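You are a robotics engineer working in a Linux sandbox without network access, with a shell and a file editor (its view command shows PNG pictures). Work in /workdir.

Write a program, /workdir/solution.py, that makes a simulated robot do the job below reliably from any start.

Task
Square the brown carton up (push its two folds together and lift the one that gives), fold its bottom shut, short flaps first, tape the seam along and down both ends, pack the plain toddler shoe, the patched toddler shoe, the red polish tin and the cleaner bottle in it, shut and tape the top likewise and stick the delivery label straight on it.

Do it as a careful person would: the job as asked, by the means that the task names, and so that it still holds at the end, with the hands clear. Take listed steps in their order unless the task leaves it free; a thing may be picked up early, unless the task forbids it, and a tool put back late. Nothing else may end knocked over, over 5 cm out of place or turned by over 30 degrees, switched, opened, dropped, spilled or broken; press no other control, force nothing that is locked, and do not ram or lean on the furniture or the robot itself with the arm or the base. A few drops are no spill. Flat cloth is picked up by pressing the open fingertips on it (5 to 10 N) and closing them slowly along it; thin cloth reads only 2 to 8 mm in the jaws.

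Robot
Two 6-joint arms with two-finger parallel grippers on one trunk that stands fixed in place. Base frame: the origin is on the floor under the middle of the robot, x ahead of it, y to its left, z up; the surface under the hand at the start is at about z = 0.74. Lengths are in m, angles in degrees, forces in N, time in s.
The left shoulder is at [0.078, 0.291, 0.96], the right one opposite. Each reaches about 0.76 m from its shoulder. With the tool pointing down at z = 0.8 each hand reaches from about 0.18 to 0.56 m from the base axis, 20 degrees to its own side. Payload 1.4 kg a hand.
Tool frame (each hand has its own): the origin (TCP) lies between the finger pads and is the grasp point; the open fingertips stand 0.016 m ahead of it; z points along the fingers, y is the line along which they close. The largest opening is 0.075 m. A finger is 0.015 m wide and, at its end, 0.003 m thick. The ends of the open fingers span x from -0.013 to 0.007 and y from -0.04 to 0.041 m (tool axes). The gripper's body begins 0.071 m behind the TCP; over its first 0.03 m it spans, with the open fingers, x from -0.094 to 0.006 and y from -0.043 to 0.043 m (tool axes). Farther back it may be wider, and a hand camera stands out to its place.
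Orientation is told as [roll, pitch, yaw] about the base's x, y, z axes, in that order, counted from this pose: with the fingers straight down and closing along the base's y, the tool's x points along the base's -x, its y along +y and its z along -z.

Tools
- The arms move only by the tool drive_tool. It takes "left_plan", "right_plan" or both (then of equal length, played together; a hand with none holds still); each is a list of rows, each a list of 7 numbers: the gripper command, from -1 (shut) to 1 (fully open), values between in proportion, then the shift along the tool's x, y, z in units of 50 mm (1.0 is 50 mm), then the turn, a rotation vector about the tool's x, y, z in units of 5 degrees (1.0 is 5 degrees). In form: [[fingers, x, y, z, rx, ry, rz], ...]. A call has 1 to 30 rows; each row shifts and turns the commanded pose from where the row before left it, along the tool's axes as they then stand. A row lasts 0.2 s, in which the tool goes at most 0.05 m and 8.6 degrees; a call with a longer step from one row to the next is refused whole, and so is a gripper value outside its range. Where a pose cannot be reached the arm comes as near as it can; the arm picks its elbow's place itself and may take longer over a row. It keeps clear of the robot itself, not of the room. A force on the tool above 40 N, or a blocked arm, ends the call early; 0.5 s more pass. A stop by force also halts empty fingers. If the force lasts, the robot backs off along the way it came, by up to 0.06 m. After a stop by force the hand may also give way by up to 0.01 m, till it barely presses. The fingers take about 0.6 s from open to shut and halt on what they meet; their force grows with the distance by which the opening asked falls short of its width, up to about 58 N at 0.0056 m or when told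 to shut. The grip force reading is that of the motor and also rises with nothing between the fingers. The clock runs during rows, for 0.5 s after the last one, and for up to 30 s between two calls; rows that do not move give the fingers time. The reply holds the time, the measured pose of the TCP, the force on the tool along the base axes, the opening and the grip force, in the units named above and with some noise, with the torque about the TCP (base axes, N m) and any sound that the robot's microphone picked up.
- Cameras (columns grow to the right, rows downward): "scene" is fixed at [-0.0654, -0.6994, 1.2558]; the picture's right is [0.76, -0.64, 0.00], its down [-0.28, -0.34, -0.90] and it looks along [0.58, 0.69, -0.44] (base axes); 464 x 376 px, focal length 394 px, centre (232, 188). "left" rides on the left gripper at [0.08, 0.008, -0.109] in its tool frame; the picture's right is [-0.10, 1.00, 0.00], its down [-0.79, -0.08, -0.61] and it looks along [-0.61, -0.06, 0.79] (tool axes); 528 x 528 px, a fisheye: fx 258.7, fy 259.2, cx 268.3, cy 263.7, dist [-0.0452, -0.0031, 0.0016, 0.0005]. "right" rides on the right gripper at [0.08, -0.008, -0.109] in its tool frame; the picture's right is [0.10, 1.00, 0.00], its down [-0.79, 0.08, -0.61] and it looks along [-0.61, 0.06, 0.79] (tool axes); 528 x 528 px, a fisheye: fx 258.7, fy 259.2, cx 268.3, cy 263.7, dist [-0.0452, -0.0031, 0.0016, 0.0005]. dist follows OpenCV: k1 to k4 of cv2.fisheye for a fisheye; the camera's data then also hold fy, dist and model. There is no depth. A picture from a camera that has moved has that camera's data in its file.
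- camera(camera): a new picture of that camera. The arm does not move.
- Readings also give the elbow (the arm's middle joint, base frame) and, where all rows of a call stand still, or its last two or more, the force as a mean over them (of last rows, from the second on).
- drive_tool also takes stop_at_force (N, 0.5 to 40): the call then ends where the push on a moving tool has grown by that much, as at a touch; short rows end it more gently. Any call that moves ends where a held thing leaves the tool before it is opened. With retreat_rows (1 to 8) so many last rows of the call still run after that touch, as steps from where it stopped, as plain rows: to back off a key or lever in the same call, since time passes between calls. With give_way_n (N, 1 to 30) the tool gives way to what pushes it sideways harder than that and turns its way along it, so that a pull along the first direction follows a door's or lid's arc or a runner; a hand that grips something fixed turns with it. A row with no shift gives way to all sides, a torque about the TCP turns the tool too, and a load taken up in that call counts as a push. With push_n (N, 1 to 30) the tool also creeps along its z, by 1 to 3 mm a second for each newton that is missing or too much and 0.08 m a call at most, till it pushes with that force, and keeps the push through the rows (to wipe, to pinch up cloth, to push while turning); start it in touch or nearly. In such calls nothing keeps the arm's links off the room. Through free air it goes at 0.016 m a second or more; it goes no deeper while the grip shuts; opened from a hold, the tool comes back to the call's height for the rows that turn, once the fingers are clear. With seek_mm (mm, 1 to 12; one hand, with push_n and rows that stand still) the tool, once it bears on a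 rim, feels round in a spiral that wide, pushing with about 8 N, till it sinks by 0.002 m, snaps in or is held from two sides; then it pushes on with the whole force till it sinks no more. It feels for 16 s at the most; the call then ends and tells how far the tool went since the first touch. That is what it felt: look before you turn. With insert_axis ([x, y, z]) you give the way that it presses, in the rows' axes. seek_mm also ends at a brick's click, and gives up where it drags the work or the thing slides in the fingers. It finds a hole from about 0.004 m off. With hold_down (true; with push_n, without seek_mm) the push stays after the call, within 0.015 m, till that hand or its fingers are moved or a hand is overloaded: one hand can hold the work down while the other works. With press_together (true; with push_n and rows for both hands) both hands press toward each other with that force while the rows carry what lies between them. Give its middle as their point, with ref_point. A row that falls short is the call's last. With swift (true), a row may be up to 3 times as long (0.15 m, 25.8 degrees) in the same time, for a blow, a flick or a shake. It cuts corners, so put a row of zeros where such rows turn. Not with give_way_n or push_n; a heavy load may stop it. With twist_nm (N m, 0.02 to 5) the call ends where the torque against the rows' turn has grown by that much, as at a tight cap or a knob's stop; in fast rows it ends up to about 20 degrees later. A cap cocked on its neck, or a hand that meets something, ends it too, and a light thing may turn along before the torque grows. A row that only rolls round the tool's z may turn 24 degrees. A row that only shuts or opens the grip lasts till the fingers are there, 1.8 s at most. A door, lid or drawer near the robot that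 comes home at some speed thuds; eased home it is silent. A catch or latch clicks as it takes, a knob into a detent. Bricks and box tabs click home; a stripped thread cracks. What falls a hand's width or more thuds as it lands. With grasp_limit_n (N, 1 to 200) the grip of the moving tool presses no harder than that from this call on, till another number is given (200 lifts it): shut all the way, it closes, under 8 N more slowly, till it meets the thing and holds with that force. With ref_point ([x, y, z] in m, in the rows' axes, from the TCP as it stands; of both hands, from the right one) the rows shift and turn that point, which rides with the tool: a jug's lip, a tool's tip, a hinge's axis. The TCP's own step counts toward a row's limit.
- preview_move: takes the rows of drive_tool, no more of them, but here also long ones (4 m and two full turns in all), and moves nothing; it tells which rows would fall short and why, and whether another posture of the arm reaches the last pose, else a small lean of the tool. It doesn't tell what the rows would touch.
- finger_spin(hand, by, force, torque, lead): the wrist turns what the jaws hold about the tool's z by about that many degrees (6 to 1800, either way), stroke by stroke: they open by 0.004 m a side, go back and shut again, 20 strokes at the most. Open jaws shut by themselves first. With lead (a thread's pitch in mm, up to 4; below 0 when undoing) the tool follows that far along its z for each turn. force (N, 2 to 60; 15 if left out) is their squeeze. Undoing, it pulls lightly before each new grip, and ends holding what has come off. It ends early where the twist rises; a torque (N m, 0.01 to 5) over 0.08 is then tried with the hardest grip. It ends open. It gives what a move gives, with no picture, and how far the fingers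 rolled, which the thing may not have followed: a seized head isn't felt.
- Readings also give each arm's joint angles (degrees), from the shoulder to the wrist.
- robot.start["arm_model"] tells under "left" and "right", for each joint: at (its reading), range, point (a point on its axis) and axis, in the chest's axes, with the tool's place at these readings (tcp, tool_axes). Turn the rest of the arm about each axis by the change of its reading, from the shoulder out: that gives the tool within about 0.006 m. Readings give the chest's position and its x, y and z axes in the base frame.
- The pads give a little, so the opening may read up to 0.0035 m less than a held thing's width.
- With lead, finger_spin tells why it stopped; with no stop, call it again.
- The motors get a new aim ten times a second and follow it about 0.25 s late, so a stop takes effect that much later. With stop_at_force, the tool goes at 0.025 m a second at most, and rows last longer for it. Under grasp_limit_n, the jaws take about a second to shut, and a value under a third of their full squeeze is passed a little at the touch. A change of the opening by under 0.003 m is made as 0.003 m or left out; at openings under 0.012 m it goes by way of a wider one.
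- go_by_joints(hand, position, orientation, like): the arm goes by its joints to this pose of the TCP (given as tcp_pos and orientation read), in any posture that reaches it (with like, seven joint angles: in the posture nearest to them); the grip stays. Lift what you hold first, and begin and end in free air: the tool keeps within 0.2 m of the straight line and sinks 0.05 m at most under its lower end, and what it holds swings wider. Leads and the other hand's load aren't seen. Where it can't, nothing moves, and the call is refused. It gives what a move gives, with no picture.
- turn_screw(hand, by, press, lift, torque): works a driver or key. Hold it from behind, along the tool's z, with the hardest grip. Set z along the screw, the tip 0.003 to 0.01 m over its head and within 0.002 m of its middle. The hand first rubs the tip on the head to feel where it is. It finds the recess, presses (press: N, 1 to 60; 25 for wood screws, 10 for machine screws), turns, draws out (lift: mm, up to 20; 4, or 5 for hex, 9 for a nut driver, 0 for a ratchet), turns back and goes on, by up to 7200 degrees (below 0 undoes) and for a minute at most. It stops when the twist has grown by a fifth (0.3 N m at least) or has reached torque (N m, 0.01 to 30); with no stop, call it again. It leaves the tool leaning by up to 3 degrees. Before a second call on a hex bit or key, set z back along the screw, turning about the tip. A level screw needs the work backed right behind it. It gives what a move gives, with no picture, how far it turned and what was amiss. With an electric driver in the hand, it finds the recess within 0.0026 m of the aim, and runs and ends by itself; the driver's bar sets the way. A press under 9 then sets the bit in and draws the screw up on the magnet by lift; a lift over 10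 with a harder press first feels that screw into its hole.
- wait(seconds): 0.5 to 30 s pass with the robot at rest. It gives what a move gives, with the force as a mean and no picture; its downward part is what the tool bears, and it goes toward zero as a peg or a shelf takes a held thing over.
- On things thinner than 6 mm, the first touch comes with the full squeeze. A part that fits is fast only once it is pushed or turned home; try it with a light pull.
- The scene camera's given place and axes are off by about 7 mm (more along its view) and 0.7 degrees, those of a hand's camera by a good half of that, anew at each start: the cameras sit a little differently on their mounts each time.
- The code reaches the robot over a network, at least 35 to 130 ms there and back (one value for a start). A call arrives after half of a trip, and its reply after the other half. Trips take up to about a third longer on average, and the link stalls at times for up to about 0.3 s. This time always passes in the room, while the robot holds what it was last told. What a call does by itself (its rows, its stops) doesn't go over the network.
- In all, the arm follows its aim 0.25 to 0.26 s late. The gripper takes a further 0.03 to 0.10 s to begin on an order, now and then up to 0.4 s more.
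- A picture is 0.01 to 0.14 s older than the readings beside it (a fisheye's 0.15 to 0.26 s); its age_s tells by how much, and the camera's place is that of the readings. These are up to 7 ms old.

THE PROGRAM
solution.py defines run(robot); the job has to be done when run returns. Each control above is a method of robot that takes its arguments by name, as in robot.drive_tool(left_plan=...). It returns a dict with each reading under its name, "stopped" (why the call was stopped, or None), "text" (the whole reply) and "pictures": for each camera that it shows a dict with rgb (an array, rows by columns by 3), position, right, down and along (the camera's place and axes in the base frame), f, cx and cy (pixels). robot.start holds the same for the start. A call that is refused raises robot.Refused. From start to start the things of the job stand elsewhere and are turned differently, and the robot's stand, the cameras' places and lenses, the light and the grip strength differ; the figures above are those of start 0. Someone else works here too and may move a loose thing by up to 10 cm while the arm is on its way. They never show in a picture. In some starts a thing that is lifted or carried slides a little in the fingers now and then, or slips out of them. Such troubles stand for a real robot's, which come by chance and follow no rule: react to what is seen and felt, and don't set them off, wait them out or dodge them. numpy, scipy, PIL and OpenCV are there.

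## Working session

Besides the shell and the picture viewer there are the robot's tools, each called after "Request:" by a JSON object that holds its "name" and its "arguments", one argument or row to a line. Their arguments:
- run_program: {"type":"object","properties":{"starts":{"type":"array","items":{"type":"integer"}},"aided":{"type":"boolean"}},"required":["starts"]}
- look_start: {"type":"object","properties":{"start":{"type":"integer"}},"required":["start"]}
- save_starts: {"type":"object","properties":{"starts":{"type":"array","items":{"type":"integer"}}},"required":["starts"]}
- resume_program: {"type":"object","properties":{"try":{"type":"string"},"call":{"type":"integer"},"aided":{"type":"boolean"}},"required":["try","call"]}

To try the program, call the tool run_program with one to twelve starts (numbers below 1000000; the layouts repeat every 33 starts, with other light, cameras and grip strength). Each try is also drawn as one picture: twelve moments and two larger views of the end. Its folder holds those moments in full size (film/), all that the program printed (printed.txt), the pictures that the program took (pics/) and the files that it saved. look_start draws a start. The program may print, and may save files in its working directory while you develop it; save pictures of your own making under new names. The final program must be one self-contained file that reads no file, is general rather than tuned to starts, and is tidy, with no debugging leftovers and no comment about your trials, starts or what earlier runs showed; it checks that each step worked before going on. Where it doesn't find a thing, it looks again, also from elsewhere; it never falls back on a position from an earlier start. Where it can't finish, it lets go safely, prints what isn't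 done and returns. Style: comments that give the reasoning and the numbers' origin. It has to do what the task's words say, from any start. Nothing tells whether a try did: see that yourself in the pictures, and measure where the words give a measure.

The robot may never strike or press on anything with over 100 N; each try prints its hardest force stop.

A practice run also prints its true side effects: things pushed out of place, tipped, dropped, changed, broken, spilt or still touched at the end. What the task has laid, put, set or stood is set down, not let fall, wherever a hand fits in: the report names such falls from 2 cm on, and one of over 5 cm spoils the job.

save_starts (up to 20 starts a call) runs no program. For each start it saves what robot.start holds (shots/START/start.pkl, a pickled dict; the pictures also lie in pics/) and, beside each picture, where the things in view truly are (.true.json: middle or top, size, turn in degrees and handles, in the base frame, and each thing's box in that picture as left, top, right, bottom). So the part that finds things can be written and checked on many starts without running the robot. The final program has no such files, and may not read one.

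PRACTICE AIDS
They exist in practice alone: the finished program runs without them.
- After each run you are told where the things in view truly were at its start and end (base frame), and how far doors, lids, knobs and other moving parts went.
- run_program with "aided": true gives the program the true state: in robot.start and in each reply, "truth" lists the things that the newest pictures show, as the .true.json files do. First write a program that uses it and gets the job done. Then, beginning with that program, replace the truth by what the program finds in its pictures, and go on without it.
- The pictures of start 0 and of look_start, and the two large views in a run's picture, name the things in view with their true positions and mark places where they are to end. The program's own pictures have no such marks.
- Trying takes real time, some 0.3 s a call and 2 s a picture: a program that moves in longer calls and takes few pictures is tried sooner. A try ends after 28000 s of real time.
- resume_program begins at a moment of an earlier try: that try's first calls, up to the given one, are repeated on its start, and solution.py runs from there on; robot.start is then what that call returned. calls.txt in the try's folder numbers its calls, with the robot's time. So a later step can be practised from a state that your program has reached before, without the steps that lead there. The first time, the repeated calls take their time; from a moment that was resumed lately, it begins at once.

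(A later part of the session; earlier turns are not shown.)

```bash
cd /workdir; ls; wc -l fin/*
```

```text
__pycache__
ba0.py
ba1.py
ba2.py
build.sh
ctx.sh
dev
dry.py
dryall.sh
dumptrue.py
ed.py
exp_pack.py
fin
fitk.py
go.py
kept.py
last.sh
lay.py
lg.sh
mont.py
o1.py
o10.py
o11.py
o12.py
o13.py
o14.py
o15.py
o16.py
o17.py
o18.py
o19.py
o2.py
o20.py
o21.py
o3.py
o4.py
o5.py
o6.py
o7.py
o8.py
o9.py
off.py
pics
reach.py
runs
shape.py
shots
show.py
solution.py
src
st
start0
sum.sh
sv.py
t1.py
t2.py
t3.py
t_cal.py
t_find.py
t_fit.py
t_k.py
t_k2.py
t_k3.py
t_model.py
t_state.py
t_true.py
v
vlib.py
zoom.py
   206 fin/a_kin.py
    29 fin/b_cam.py
    57 fin/c_shape.py
   239 fin/d_rig.py
    96 fin/e_calib.py
   257 fin/f_see.py
   235 fin/g_scene.py
   227 fin/h_goods.py
   303 fin/i_carton.py
   290 fin/j_seal.py
    83 fin/k_job.py
  2022 total
```

```bash
cd /workdir; cat fin/d_rig.py fin/c_shape.py
```

```text
def give_under(hand, q, point, force):
    """Degrees by which each joint yields to a force on a point (tool frame) of the hand."""
    if not force.any():
        return np.zeros(6)
    here = tool_pose(hand, q).at(point)
    levers = [(tool_pose(hand, q + 0.01 * step).at(point) - here) / math.radians(0.01) for step in np.eye(6)]
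    return np.degrees(np.array(levers) @ force / JOINT_STIFFNESS)


def find_way(start, end, free):
    """Joint postures from start to end with free straight legs between them: two random trees, then short cuts."""
    if free(start, end):
        return [start, end]
    chance = np.random.default_rng(0)
    trees = [[[start]], [[end]]]  # each branch is the way from its root
    for turn in range(600):
        mine, theirs = trees[turn % 2], trees[1 - turn % 2]
        shares = chance.dirichlet((1, 1, 1))
        aim = shares @ [start, end, RAISED] + chance.normal(size=6) * (5 + turn / 15)
        aim = np.clip(aim, JOINT_LO + vec(6, 6, 30, 6, 6, 6), JOINT_HI - 6)
        branch = min(mine, key=lambda way: np.abs((way[-1] - aim) * SWEEP).sum())
        aim = branch[-1] + (aim - branch[-1]) * chance.uniform(0.2, 1)
        if not free(branch[-1], aim):
            continue
        mine.append(branch + [aim])
        for facing in sorted(theirs, key=lambda way: np.abs((way[-1] - aim) * SWEEP).sum())[:2]:
            if free(aim, facing[-1]):
                way = (mine[-1] + facing[::-1])[::-1 if turn % 2 else 1]
                short = [0]
                while short[-1] < len(way) - 1:
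                    short.append(next(i for i in range(len(way) - 1, short[-1], -1)
                                      if i == short[-1] + 1 or free(way[short[-1]], way[i])))
                return [way[i] for i in short]
    return None


OTHER = {"left": "right", "right": "left"}
SWEEP = np.radians(vec(0.55, 0.55, 0.45, 0.28, 0.2, 0.12))  # m that the hand goes, at most, for a degree of each joint
RAISED = vec(0, 0, 60, 60, 90, 0)  # a posture with the hand high over the table
JOINT_STIFFNESS = vec(300, 1000, 1000, 13, 16, 11)  # N m / rad: torque readings over the joints' lag
PARKED = {"left": tool_pose("left", vec(0, -10, 75, 70, 90, 0)),  # out of the other hand's way and of its pictures
          "right": tool_pose("right", vec(-10, -10, 75, 70, 90, 0))}
# A fingertip's middle and its corners: at the foot of the ramp, and at the end of the straight edge.
FINGERTIP, RAMP_END, EDGE_END = vec(-0.004, 0, 0.016), vec(-0.008, 0, 0.016), vec(0.001, 0, 0.016)

# What a hand holds, in the tool frame: its shape, its weight in N and middle, and the point that it pushes with.
Load = collections.namedtuple("Load", "balls weight middle point", defaults=(np.zeros((0, 4)), 0.0, FINGERTIP, FINGERTIP))
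NO_LOAD = Load()


class Rig:
    """Moves the hands through true poses: the arms' errors and their give are taken out on the way."""

    def __init__(self, robot):
        self.robot, self.reply = robot, robot.start
        self.aim = {h: self.read_pose(h) for h in HANDS}  # what the controller was last told, as it reads it
        self.arms = {h: Arm(h, self.aim[h].inverse() @ Picture(robot.start["pictures"][h]).pose) for h in HANDS}
        self.goal = {h: self.pose(h) for h in HANDS}
        self.adrift = {h: False for h in HANDS}
        self.trim = {h: np.zeros(6) for h in HANDS}
        self.grip = {h: 1.0 for h in HANDS}
        self.load = {h: NO_LOAD for h in HANDS}
        self.heard = collections.Counter()
        self.blocks = {"table": (Pose((0.5, 0, TABLE_Z - 0.1)), vec(2, 2, 0.1)),  # what travel keeps clear of
                       "stand": (Pose((-0.06, 0, 0.78)), vec(0.2, 0.45, 0.1)),
                       **{h + " shoulder": (Pose(arm_base(h)), vec(0.06, 0.06, 0.07)) for h in HANDS}}

    def read_pose(self, hand):
        return Pose(self.reply[hand + "_tcp_pos"], from_rpy(self.reply[hand + "_orientation"]))

    def joints(self, hand):
        """The joint readings; the pose reading has more digits, so it is used where it can be."""
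        q = joints_for(hand, self.read_pose(hand))
        return np.delete(self.reply[hand + "_joint angles"], 2) if q is None else q

    def pose(self, hand):
        """Where the hand truly is."""
        return self.arms[hand].pose(self.joints(hand))

    def opening(self, hand):
        return self.reply[hand + "_opening"]

    def wait(self, seconds):
        self.reply = self.robot.wait(seconds=seconds)

    def picture(self, hand):
        self.wait(0.5)  # a picture is up to 0.26 s old, and the hand has to be at rest by then
        picture = Picture(self.robot.camera(camera=hand)["pictures"][hand])
        picture.pose = self.pose(hand) @ self.arms[hand].mount
        return picture

    def _command(self, hand, goal):
        q, load = self.arms[hand].readings(goal), self.load[hand]
        if q is not None:
            q = q + self.trim[hand] + give_under(hand, q, load.middle, load.weight * UP) + give_under(hand, q, load.point, goal.push)
        if q is None or max(np.max(JOINT_LO - q), np.max(q - JOINT_HI)) > 8:
            raise Trouble(f"the {hand} hand cannot reach {np.round(goal.p, 3)}")
        # A few degrees beyond a wrist stop: keep the TCP's place and give up that much of the turn.
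        place, low, high = tool_pose(hand, q).p, JOINT_LO + 0.3, JOINT_HI - 0.3
        for _ in range(6):
            if np.all((low <= q) & (q <= high)):
                break
            near = joints_for(hand, Pose(place, tool_pose(hand, np.clip(q, low, high)).r))
            q = q if near is None else near
        return tool_pose(hand, np.clip(q, low, high))

    def move(self, speed=0.15, spin=35.0, rest=0, **named):
        """Drives one hand or both through lists of poses, in step; other names go to drive_tool."""
        paths = {h: named.pop(h) for h in HANDS if h in named}
        paths = {h: [self.goal[h]] + ([p] if isinstance(p, Pose) else list(p)) for h, p in paths.items()}
        legs = max(len(p) for p in paths.values()) - 1
        for path in paths.values():
            path += [path[-1]] * (legs + 1 - len(path))
        seconds = [max(max(np.linalg.norm(p[i + 1].p - p[i].p) / speed,
                           np.linalg.norm(turn_between(p[i].r, p[i + 1].r)) / spin,
                           np.linalg.norm(p[i + 1].push - p[i].push) / 10.0) for p in paths.values()) + 1e-6
                   for i in range(legs)]
        clock = np.concatenate([[0], np.cumsum(seconds)])
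        places = np.interp(np.linspace(0, clock[-1], int(clock[-1] / 0.2) + 2)[1:], clock, np.arange(legs + 1))
        legs_at = np.minimum(places.astype(int), legs - 1)
        aims = {h: [self._command(h, path[i].toward(path[i + 1], s - i)) for i, s in zip(legs_at, places)]
                for h, path in paths.items()}
        for h, path in paths.items():
            aims[h] += [aims[h][-1]] * rest
            self.goal[h] = path[-1]
        self._play(aims, named)

    def _play(self, aims, options):
        """Sends the aims as rows. Any stop is trouble."""
        rows = {h: [] for h in aims}
        for i in range(len(next(iter(aims.values())))):
            # A row may go 50 mm and 8.6 degrees; longer ones are split, for both hands alike.
            pairs = {h: (steps[i - 1] if i else self.aim[h], steps[i]) for h, steps in aims.items()}
            parts = 1 + int(max(max(np.linalg.norm(b.p - a.p) / 0.049, np.linalg.norm(turn_between(a.r, b.r)) / 8.4)
                                for a, b in pairs.values()))
            for h, (a, b) in pairs.items():
                rows[h] += [a.toward(b, (k + 1) / parts) for k in range(parts)]
        for first in range(0, len(next(iter(rows.values()))), 30):
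            plans = {}
            for h, steps in rows.items():
                plans[h + "_plan"] = []
                for step in steps[first:first + 30]:
                    was = self.aim[h]
                    plans[h + "_plan"].append([self.grip[h], *(was.local(step.p) / 0.05).tolist(),
                                               *(turn_between(was.r, step.r) / 5).tolist()])
                    self.aim[h] = step
            self.reply = self.robot.drive_tool(**plans, **options)
            self.heard.update(re.findall(r"\b(rip|snap|thud)\b", self.reply["text"]))
            why = self.reply["stopped"] or ("a row fell short" if "short" in self.reply["text"] else None)
            if why:
                # The controller has taken about the places that both hands got to as their new aims.
                self.aim = {h: self.read_pose(h) for h in HANDS}
                self.goal = {h: self.pose(h) for h in HANDS}
                self.adrift = {h: True for h in HANDS}
                raise Trouble(f"a move was stopped: {why}")

    def balls(self, hand, pose=None, opening=None):
        opening = (self.grip[hand] + 1) * 0.0375 if opening is None else opening
        return balls_at(hand, joints_for(hand, pose or self.goal[hand]), opening, self.load[hand].balls)

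    def room(self, balls, *but):
        """The least gap between the balls and the known things, but for those whose names begin so."""
        return min(gap_to_block(balls, *block) for name, block in self.blocks.items() if not name.startswith(but))

    def ease(self, hand, poses, opening, *but):
        """1 where the empty hand has 12 degrees to its joint stops and 15 mm of room in all these poses; 0 for none."""
        ease = min(1, margin(hand, *poses) / 12)
        for pose in poses:
            if ease > 0:
                balls = hand_balls(hand, pose, opening)
                ease = min(ease, self.room(balls, "table", *but) / 0.015, gap_to_block(balls, *self.blocks["table"]) / 0.002)
        return ease

    def travel(self, hand, goal, speed=0.21):
        """Free travel by the joints, round the known things and the other arm."""
        self.anchor(hand)
        other, opening = self.balls(OTHER[hand]), (self.grip[hand] + 1) * 0.0375

        def gaps(q):
            balls = balls_at(hand, q, opening, self.load[hand].balls)
            return balls[0, :3], vec(gap_between(balls, other), *(gap_to_block(balls, *b) for b in self.blocks.values()))

        def clear(q):
            # Near either end less room will do, but it has to grow with the distance from there.
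            tip, have = gaps(q)
            need = [gap - 0.003 + 0.3 * np.linalg.norm(tip - place) for place, gap in at_ends]
            return np.all(have >= np.minimum(room, np.min(need, axis=0)))

        def free(a, b):
            shares = np.linspace(0, 1, 2 + int(np.abs((b - a) * SWEEP).sum() / 0.02))[1:]
            return all(clear(a + (b - a) * k) for k in shares[np.argsort(abs(shares - 0.5))])

        self.trim[hand] = np.zeros(6)
        ends = [joints_for(hand, pose) for pose in (self.goal[hand], goal)]
        if ends[0] is None or ends[1] is None:
            raise Trouble(f"the {hand} hand cannot reach {np.round(goal.p, 3)}")
        at_ends = [gaps(q) for q in ends]
        for room in (0.03, 0.018):
            way = find_way(*ends, free)
            if way:
                break
        else:
            raise Trouble(f"the {hand} hand finds no free way to {np.round(goal.p, 3)}")
        poses = [tool_pose(hand, a + (b - a) * k) for a, b in zip(way, way[1:])
                 for k in np.linspace(0, 1, 2 + int(np.abs(b - a).max() / 5))[1:]]
        self.move(speed=speed, spin=speed * 180, **{hand: poses})

    def approach(self, left, right):
        """Brings both hands in, one after the other."""
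        self.park("left")
        self.travel("right", right)
        self.travel("left", left)

    def park(self, *hands):
        for h in hands:
            if np.linalg.norm(self.goal[h].p - PARKED[h].p) > 0.01:
                self.travel(h, PARKED[h])

    def anchor(self, hand):
        """In free air, after a stop: make the controller's aim known again, for rows only tell steps from it."""
        if self.adrift[hand]:
            read = self.read_pose(hand)
            self.reply = self.robot.go_by_joints(hand=hand, position=read.p.tolist(), orientation=to_rpy(read.r).tolist())
            self.aim[hand], self.goal[hand], self.adrift[hand] = read, self.pose(hand), False

    def settle(self, *hands):
        """In free air: lead the joints by what friction and sag have left them short of the goal."""
        for h in hands:
            miss = self.arms[h].readings(self.goal[h]) - self.joints(h)
            self.trim[h] = np.clip(self.trim[h] + 0.8 * miss, -4, 4)
        self.move(**{h: self.goal[h] for h in hands})

    def fingers(self, rows=3, force=200, **openings):
        """Sets the openings (in m; 0 shuts) of one hand or both, and the most that they squeeze with."""
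        for h, opening in openings.items():
            self.grip[h] = float(np.clip(opening / 0.0375 - 1, -1, 1))
        self._play({h: [self.aim[h]] * rows for h in openings}, {"grasp_limit_n": force})


def line_of_balls(a, b, radius, step=None):
    count = 2 + int(np.linalg.norm(np.subtract(b, a)) / (step or radius))
    balls = np.full((count, 4), radius)
    balls[:, :3] = a + np.arange(count)[:, None] / (count - 1) * np.subtract(b, a)
    return balls


@functools.lru_cache
def finger_balls(opening):
    """The two fingers, as balls (x, y, z, radius) in the tool frame. Each is a wedge, measured in the pictures."""
    balls = []
    for z, back, front, thick in ((0.0145, -0.007, 0.0, 0.003), (0.007, -0.014, 0.001, 0.0045), (0.0, -0.021, 0.002, 0.006),
                                  (-0.01, -0.031, 0.004, 0.008), (-0.02, -0.041, 0.005, 0.011),
                                  (-0.03, -0.051, 0.006, 0.015), (-0.04, -0.062, 0.008, 0.02), (-0.053, -0.09, 0.01, 0.026)):
        for side in (-1, 1):
            y = side * (opening + thick) / 2
            balls.append(line_of_balls((back + thick / 2, y, z), (front - thick / 2, y, z), thick / 2, 0.012))
    return np.vstack(balls)


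BODY_BALLS = np.vstack([line_of_balls((-0.088, y, -0.078), (-0.002, y, -0.078), 0.014, 0.018) for y in (-0.033, -0.011, 0.011, 0.033)]
                       + [line_of_balls((-0.044, 0, -0.11), (-0.044, 0, -0.175), 0.03, 0.02),  # the gripper's motor
                          line_of_balls((-0.01, 0, -0.11), (0.07, 0, -0.12), 0.008, 0.015), [[0.08, 0, -0.12, 0.02]]])  # camera


def placed(pose, balls):
    return np.column_stack([pose.at(balls[:, :3]), balls[:, 3]])


def balls_at(hand, q, opening, held=np.zeros((0, 4))):
    """The arm from the elbow on, the hand and what it holds, at joint angles q, in the base frame."""
    (shoulder, elbow, pitch, wrist, tcp), r = arm_frames(hand, q)
    motor = wrist + 0.06 * cross(unit(wrist - pitch), unit(cross(UP, shoulder - arm_base(hand))))
    return np.vstack([placed(Pose(tcp, r), np.vstack([finger_balls(round(opening, 3)), BODY_BALLS, held])),
                      line_of_balls(elbow, pitch, 0.04), line_of_balls(pitch, motor, 0.033), line_of_balls(wrist, motor, 0.032)])


def hand_balls(hand, pose, opening, *held):
    return balls_at(hand, joints_for(hand, pose), opening, *held)


def gap_between(a, b):
    return float(np.min(spatial.distance.cdist(a[:, :3], b[:, :3]) - a[:, 3:] - b[:, 3]))


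def gap_to_block(balls, block, half):
    out = np.abs(block.local(balls[:, :3])) - half
    return float(np.min(np.linalg.norm(np.maximum(out, 0), axis=1) + np.minimum(out.max(axis=1), 0) - balls[:, 3]))


def block_balls(block, half):
    """Balls that fill a box."""
    radius = max(min(half), 0.012)
    spans = [np.linspace(-1, 1, 2 + int(1.5 * (h - radius) / radius)) * (h - radius) if h > radius else (0,) for h in half]
    return np.array([(*block.at(middle), radius) for middle in itertools.product(*spans)])
```

```bash
cd /workdir; cat fin/h_goods.py fin/k_job.py
```

```text
def tipped(place, r, corner=FINGERTIP):
    """The hand's pose with axes r that has a corner of its fingertips at a place."""
    return Pose(place - r @ corner, r)


def leaning(direction, lean):
    """Tool axes: fingers down, their ramp facing a direction, then pointing that way by `lean` degrees."""
    return rot_z(direction) @ rot(vec(0, 1, 0), -lean) @ FINGERS_DOWN


def clear_of(pose, by=0.06):
    """Where the hand comes from, and goes back to."""
    return pose.shifted(by * unit(UP - pose.r[:, 2]))


def best(options, merit, what):
    """The first option of full merit (1), else the best one; it needs more than 0."""
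    found, most = None, 0.0
    for option in options:
        value = merit(option)
        if value > most:
            found, most = option, value
        if most >= 1:
            break
    if found is None:
        raise Trouble(f"no way is found to {what}")
    log("   best", what, found if not isinstance(found, Pose) and len(str(found)) < 60 else "", round(most, 2))
    return found


# How a thing is held: the hand's pose in the thing's frame, the opening to come with, the least and the most
# that the jaws read on it, and their force.
Grip = collections.namedtuple("Grip", "pose opening widths force")
PAD, PAD_TIP = vec(-0.009, 0, 0), vec(-0.003, 0, 0.011)  # the pads' middle, and their end


def shoe_grip(side, ramp, lean):
    """A shoe's sides taper, and it slips from a grip across them. So one finger goes inside and pinches the collar;
    with the hand tilted by 13 degrees, as the collar is, the shoe stays level."""
    tip = vec(-0.043 if ramp == 0 else -0.037, 0.02 * side, 0.02)
    return Grip(tipped(tip, rot(vec(1, 0, 0), 13 * side) @ leaning(ramp, lean)), 0.029, (0.0012, 0.012), 35)


def round_grip(name, direction, lean):
    """Far off, the hand leans so much that its camera nears the table: then it takes the tin with its tips, the bottle by its cap."""
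    if name == "tin":
        height, width, point = (0.02, 0.058, PAD) if lean <= 52 else (0.016, 0.058, PAD_TIP)
    else:
        height, width, point = (0.05 if lean else 0.064, 0.038, PAD) if lean <= 60 else (0.08, 0.024, PAD_TIP)
    return Grip(tipped(height * UP, leaning(direction, lean), point), 0.075, (width - 0.006, width + 0.003), 20)


# The gun is carried with the camera behind it. For taping the camera has to be on the nose's side, and the grip
# near the gun's weight, 4.5 N.
GUN_CARRY = Grip(Pose((0, 0, 0.031), leaning(0, 0)), 0.06, (0.015, 0.026), 200)
GUN_WORK = GUN_CARRY._replace(pose=Pose((0.035, 0, 0.029), leaning(180, 0)))
ROLLER, ROLLER_RADIUS = vec(0.229, -0.033, 0.029), 0.008  # as felt against the carton, with the give of the grip


def all_grips(name):
    """The ways to hold a thing, the steadier ones first."""
    if name == "gun":
        return [GUN_CARRY, GUN_WORK] + [GUN_CARRY._replace(pose=tipped(0.028 * UP, leaning(0, lean), PAD)) for lean in (20, 35, 48)]
    if "shoe" in name:
        return [shoe_grip(side, ramp, lean) for lean in (0, 10, 20, 30) for ramp in (0, 180) for side in (1, -1)]
    leans = (0, 20, 35, 45, 52, 55) if name == "tin" else (0, 20, 35, 45, 52, 60, 68, 75)
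    return [round_grip(name, direction, lean) for lean in leans for direction in range(0, 360, 15 if lean < 50 else 5)]


def grip_ease(scene, hand, name, at, grip):
    pose = at @ grip.pose
    return scene.rig.ease(hand, [pose, clear_of(pose)], grip.opening, name)


def take(scene, hand, name, choose):
    """Grips a thing and lifts it; `choose` gives the grip for the place where it is found. Returns that grip."""
    rig = scene.rig
    at = scene.locate(name, hand)
    for _ in range(5):
        grip = choose(at)
        rig.fingers(**{hand: grip.opening})
        rig.travel(hand, clear_of(at @ grip.pose))
        rig.settle(hand)
        # Someone may have moved it meanwhile: go on only if it is still before the fingers.
        at = scene.locate(name, hand, [scene.look(hand)])
        pose = at @ grip.pose
        if np.linalg.norm(clear_of(pose).p - rig.goal[hand].p) < 0.012 and np.linalg.norm(turn_between(pose.r, rig.goal[hand].r)) < 10:
            break
    else:
        raise Trouble(f"the {name} does not stay in one place")
    rig.move(speed=0.05, rest=1, **{hand: [clear_of(pose), pose]})
    with contextlib.suppress(Trouble):  # the pinch may lever a shoe against the table for a moment; the grip's width decides
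        rig.fingers(rows=7, force=grip.force, **{hand: 0})
    check_grip(rig, hand, name, grip)
    scene.remove(name)
    inverse = grip.pose.inverse()
    rig.load[hand] = Load(placed(inverse, bulk_balls(THINGS[name], Pose((0, 0, 0)))))
    if name == "gun":
        rig.load[hand] = rig.load[hand]._replace(weight=4.5, middle=inverse.at((0.11, 0.015, 0.029)), point=inverse.at(ROLLER))
    scene.held[hand] = (name, grip)
    rig.move(speed=0.06, **{hand: pose.shifted(0.045 * UP)})
    check_grip(rig, hand, name, grip)
    return grip


def check_grip(rig, hand, name, grip):
    if not grip.widths[0] < rig.opening(hand) < grip.widths[1]:
        raise Trouble(f"the {name} is not in the {hand} hand as it should be")


def release(scene, hand, opening):
    scene.rig.load[hand], scene.held[hand] = NO_LOAD, None
    scene.rig.fingers(rows=4, **{hand: opening})


def set_down(scene, hand, to):
    rig, (name, grip) = scene.rig, scene.held[hand]
    pose = to @ grip.pose
    rig.travel(hand, pose.shifted(0.04 * UP), speed=0.15)
    rig.settle(hand)
    check_grip(rig, hand, name, grip)
    rig.move(speed=0.06, **{hand: pose.shifted(0.012 * UP)})
    rig.load[hand] = rig.load[hand]._replace(weight=0.0)  # the table takes it over
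    rig.move(speed=0.03, rest=2, **{hand: pose})
    scene.put(name, (*to.p[:2], heading(to.r[:, 0])))
    release(scene, hand, min(grip.opening, 0.022) if "shoe" in name else grip.opening)
    rig.move(speed=0.08, **{hand: clear_of(pose)})


def fits(scene, name, at, room):
    """Whether a thing can stand there: on the table, and with that much room to the other things."""
    balls = bulk_balls(THINGS[name], at)
    feet = balls[-len(balls) // 2:] if name == "gun" else balls  # the gun's handle may overhang
    return (np.all((feet[:, :2] > (scene.edge + 0.025, scene.ends[0] + 0.025)) & (feet[:, :2] < (scene.back, scene.ends[1] - 0.04)))
            and scene.rig.room(balls, "table", name) > room)


def carry(scene, hand, name, places):
    """Brings a thing to the first of these places that the hand gets to with ease."""
    plan = {}

    def choose(at):
        def merit(grip):
            ease = grip_ease(scene, hand, name, at, grip)
            if ease > 0:
                kind = tuple(np.round(grip.pose.r[2], 3)) if name in ("tin", "bottle") else id(grip)
                if kind not in arrivals:
                    arrivals[kind] = arrival(grip)
                ease = min(ease, arrivals[kind][0])
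            return ease

        def arrival(grip):
            found = (0.0, None)
            for to in places:
                for turn in (0, 25, -25, 50, -50) if name in ("tin", "bottle") else (None,):
                    if turn is not None:  # a round thing may arrive turned any way
                        to = level(*to.p[:2], heading(to.p - arm_base(hand)) + turn - heading(-grip.pose.r[:, 0]))
                    found = max(found, (grip_ease(scene, hand, name, to, grip), to), key=lambda f: f[0])
                    if found[0] >= 1:
                        return found
            return found

        arrivals = {}
        grip = best(all_grips(name), merit, f"carry the {name}")
        plan["to"] = arrival(grip)[1]
        return grip

    take(scene, hand, name, choose)
    set_down(scene, hand, plan["to"])


def places_near(at, reach, step, turns):
    """Places round one, the nearest first; 10 degrees of turn count as 1 cm."""
    steps = np.arange(-reach, reach + 1e-6, step)
    ways = sorted(itertools.product(steps, steps, turns), key=lambda w: math.hypot(w[0], w[1]) + abs(w[2]) / 1000)
    return (level(at.p[0] + x, at.p[1] + y, heading(at.r[:, 0]) + turn) for x, y, turn in ways)


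def lowering(name):
    """How the right hand packs a thing: its grips, its way down in the carton's frame, and the opening that frees it.

    The floor is 228 by 158 mm. The shoes lie along the long walls, the tin at their heels, and the bottle stands
    in the lane between them. The hand is tilted toward the robot so that the wrist's motor clears the far flap.
    """
    def way(r, *steps):
        return [tipped(vec(s, f, z), rot(vec(1, 0, 0), -tilt) @ r) for s, f, z, tilt in steps]

    directions = sorted(range(-180, 180, 15), key=lambda d: abs(d - 20))
    if name == "plain shoe":
        return [shoe_grip(-1, 0, 0)], way(leaning(0, 0), (-0.025, -0.03, 0.255, 24), (-0.005, -0.045, 0.13, 27),
                                          (-0.005, -0.058, 0.05, 27), (-0.005, -0.0645, 0.039, 27)), 0.016
    if name == "patched shoe":
        return [shoe_grip(-1, 0, 0)], way(leaning(0, 0), (-0.025, -0.005, 0.255, 10), (-0.005, 0.008, 0.13, 7),
                                          (-0.005, 0.02, 0.045, 3), (-0.005, 0.026, 0.03, 2)), 0.02
    if name == "tin":
        return [round_grip(name, d, 35) for d in directions], way(leaning(180, 35), (-0.068, 0, 0.24, 7), (-0.068, 0, 0.08, 7),
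                                                                  (-0.072, -0.002, 0.03, 7), (-0.078, -0.002, 0.016, 7)), 0.068
    return [round_grip(name, d, 0) for d in directions], way(leaning(180, 0), (0.004, -0.01, 0.275, 14), (0.004, 0, 0.13, 4),
                                                             (0.004, 0, 0.07, 0), (0.004, 0, 0.057, 0)), 0.052


def pack(scene, name):
    """The left hand can't reach into the carton, nor the right one to the goods: the table between them is the relay."""
    rig, (grips, way, opening) = scene.rig, lowering(name)

    def ease(at):
        return max(grip_ease(scene, "right", name, at, grip) for grip in grips[:7])

    if ease(level(*scene.places[name])) < 0.6:
        rig.park("right")
        turns = (0, -15, 15, -30, 30, 45) if "shoe" in name else (0,)
        relays = (at for at in places_near(scene.spot(*RELAY), 0.06, 0.02, turns) if fits(scene, name, at, 0.02) and ease(at) > 0.8)
        carry(scene, "left", name, list(itertools.islice(relays, 60)))
    rig.park("left")
    box = scene.locate_carton("right").frame()
    grip = take(scene, "right", name, lambda at: best(grips, lambda g: grip_ease(scene, "right", name, at, g), f"grip the {name}"))
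    way = [box @ pose for pose in way]
    rig.travel("right", way[0], speed=0.15)
    rig.settle("right")
    check_grip(rig, "right", name, grip)
    rig.move(speed=0.06, right=way[1:-1])
    rig.move(speed=0.03, rest=1, right=way[-1])
    release(scene, "right", opening)
    rig.move(speed=0.08, right=[way[-1].shifted(-0.025 * way[-1].r[:, 2]), way[1], way[0]])
    log("   packed", peek(name, box))


def put_gun_back(scene):
    if np.linalg.norm(level(*scene.places["gun"]).p - scene.home.p) > 0.01 or abs(wrap(scene.places["gun"][2] - heading(scene.home.r[:, 0]))) > 5:
        scene.rig.park("left")
        carry(scene, "right", "gun", list(places_near(scene.home, 0.01, 0.01, (0, -8, 8))))


# Each step: what it does, the function and its further arguments, and how many steps to go back if it fails.
STEPS = (("look round", (Scene.survey,), 0),
         ("put the tape gun aside", (put_gun_aside,), 0),
         ("put the goods aside", (put_goods_aside,), 0),
         ("slide the flat carton into reach", (slide_flat,), 0),
         ("square the carton up", (square_up,), 1),
         ("stand it bottom up", (stand_up, FIRST_STAND), 0),
         ("fold the short bottom flaps", (fold_short,), 0),
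         ("bring it between the hands", (shift, SEALING), 0),
         ("fold the long bottom flaps", (fold_long,), 0),
         ("tape the bottom", (tape,), 1),
         ("tip the carton over", (tip_over,), 0),
         ("stand it upright", (stand_up, PACKING), 0),
         *((f"pack the {name}", (pack, name), 0) for name in GOODS),
         ("bring the carton between the hands", (shift, SEALING), 0),
         ("fold the short top flaps", (fold_short,), 0),
         ("set it straight again", (shift, SEALING), 0),
         ("fold the long top flaps", (fold_long,), 0),
         ("tape the top", (tape,), 1),
         ("stick the label on", (stick_label,), 0),
         ("put the tape gun back", (put_gun_back,), 0),
         ("take the hands away", (lambda scene: scene.rig.park(*HANDS),), 0))


def let_go(scene):
    """After a setback: draws the hands back, puts down what they still hold, and parks them."""
    rig = scene.rig

    def loosen(h):
        if scene.held[h]:
            name, grip = scene.held[h]
            rig.fingers(rows=5, force=grip.force, **{h: 0})
            if grip.widths[0] < rig.opening(h) < grip.widths[1]:
                return
            under = rig.pose(h) @ grip.pose.inverse()
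            scene.put(name, (*under.p[:2], heading(under.r[:, 0])))  # it has fallen about there
        release(scene, h, max(rig.opening(h) + 0.012, 0.02))

    def draw_back(h):
        if np.linalg.norm(rig.pose(h).p - PARKED[h].p) > 0.03:
            rig.move(speed=0.05, **{h: clear_of(rig.pose(h), 0.03)})

    def unload(h):
        if scene.held[h]:
            name, grip = scene.held[h]
            set_down(scene, h, best(places_near(level(*scene.places[name]), 0.12, 0.02, (0, -20, 20)),
                                    lambda at: fits(scene, name, at, 0.01) and grip_ease(scene, h, name, at, grip), f"put the {name} down"))

    for action, hand in itertools.product((loosen, draw_back, unload, rig.park), HANDS):
        with contextlib.suppress(Trouble, rig.robot.Refused):
            action(hand)
    if scene.carton:
        with contextlib.suppress(Trouble, rig.robot.Refused):
            scene.locate_carton("right")


def run(robot):
    robot = spied(robot)  # dev
    scene, done, setbacks = Scene(Rig(robot)), 0, collections.Counter()
    done = resumed(scene)  # dev
    while done < len(STEPS):
        what, (step, *arguments), back = STEPS[done]
        if checkpoint(scene, done): return  # dev
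        try:
            step(scene, *arguments)
            done += 1
        except (Trouble, robot.Refused) as trouble:
            print(f"Trying to {what}: {trouble}")
            if halted(scene, trouble): return  # dev
            setbacks[done] += 1
            let_go(scene)
            if setbacks[done] > 2:
                print("Not done:", "; ".join(what for what, _, _ in STEPS[done:]))
                return
            done -= back
```

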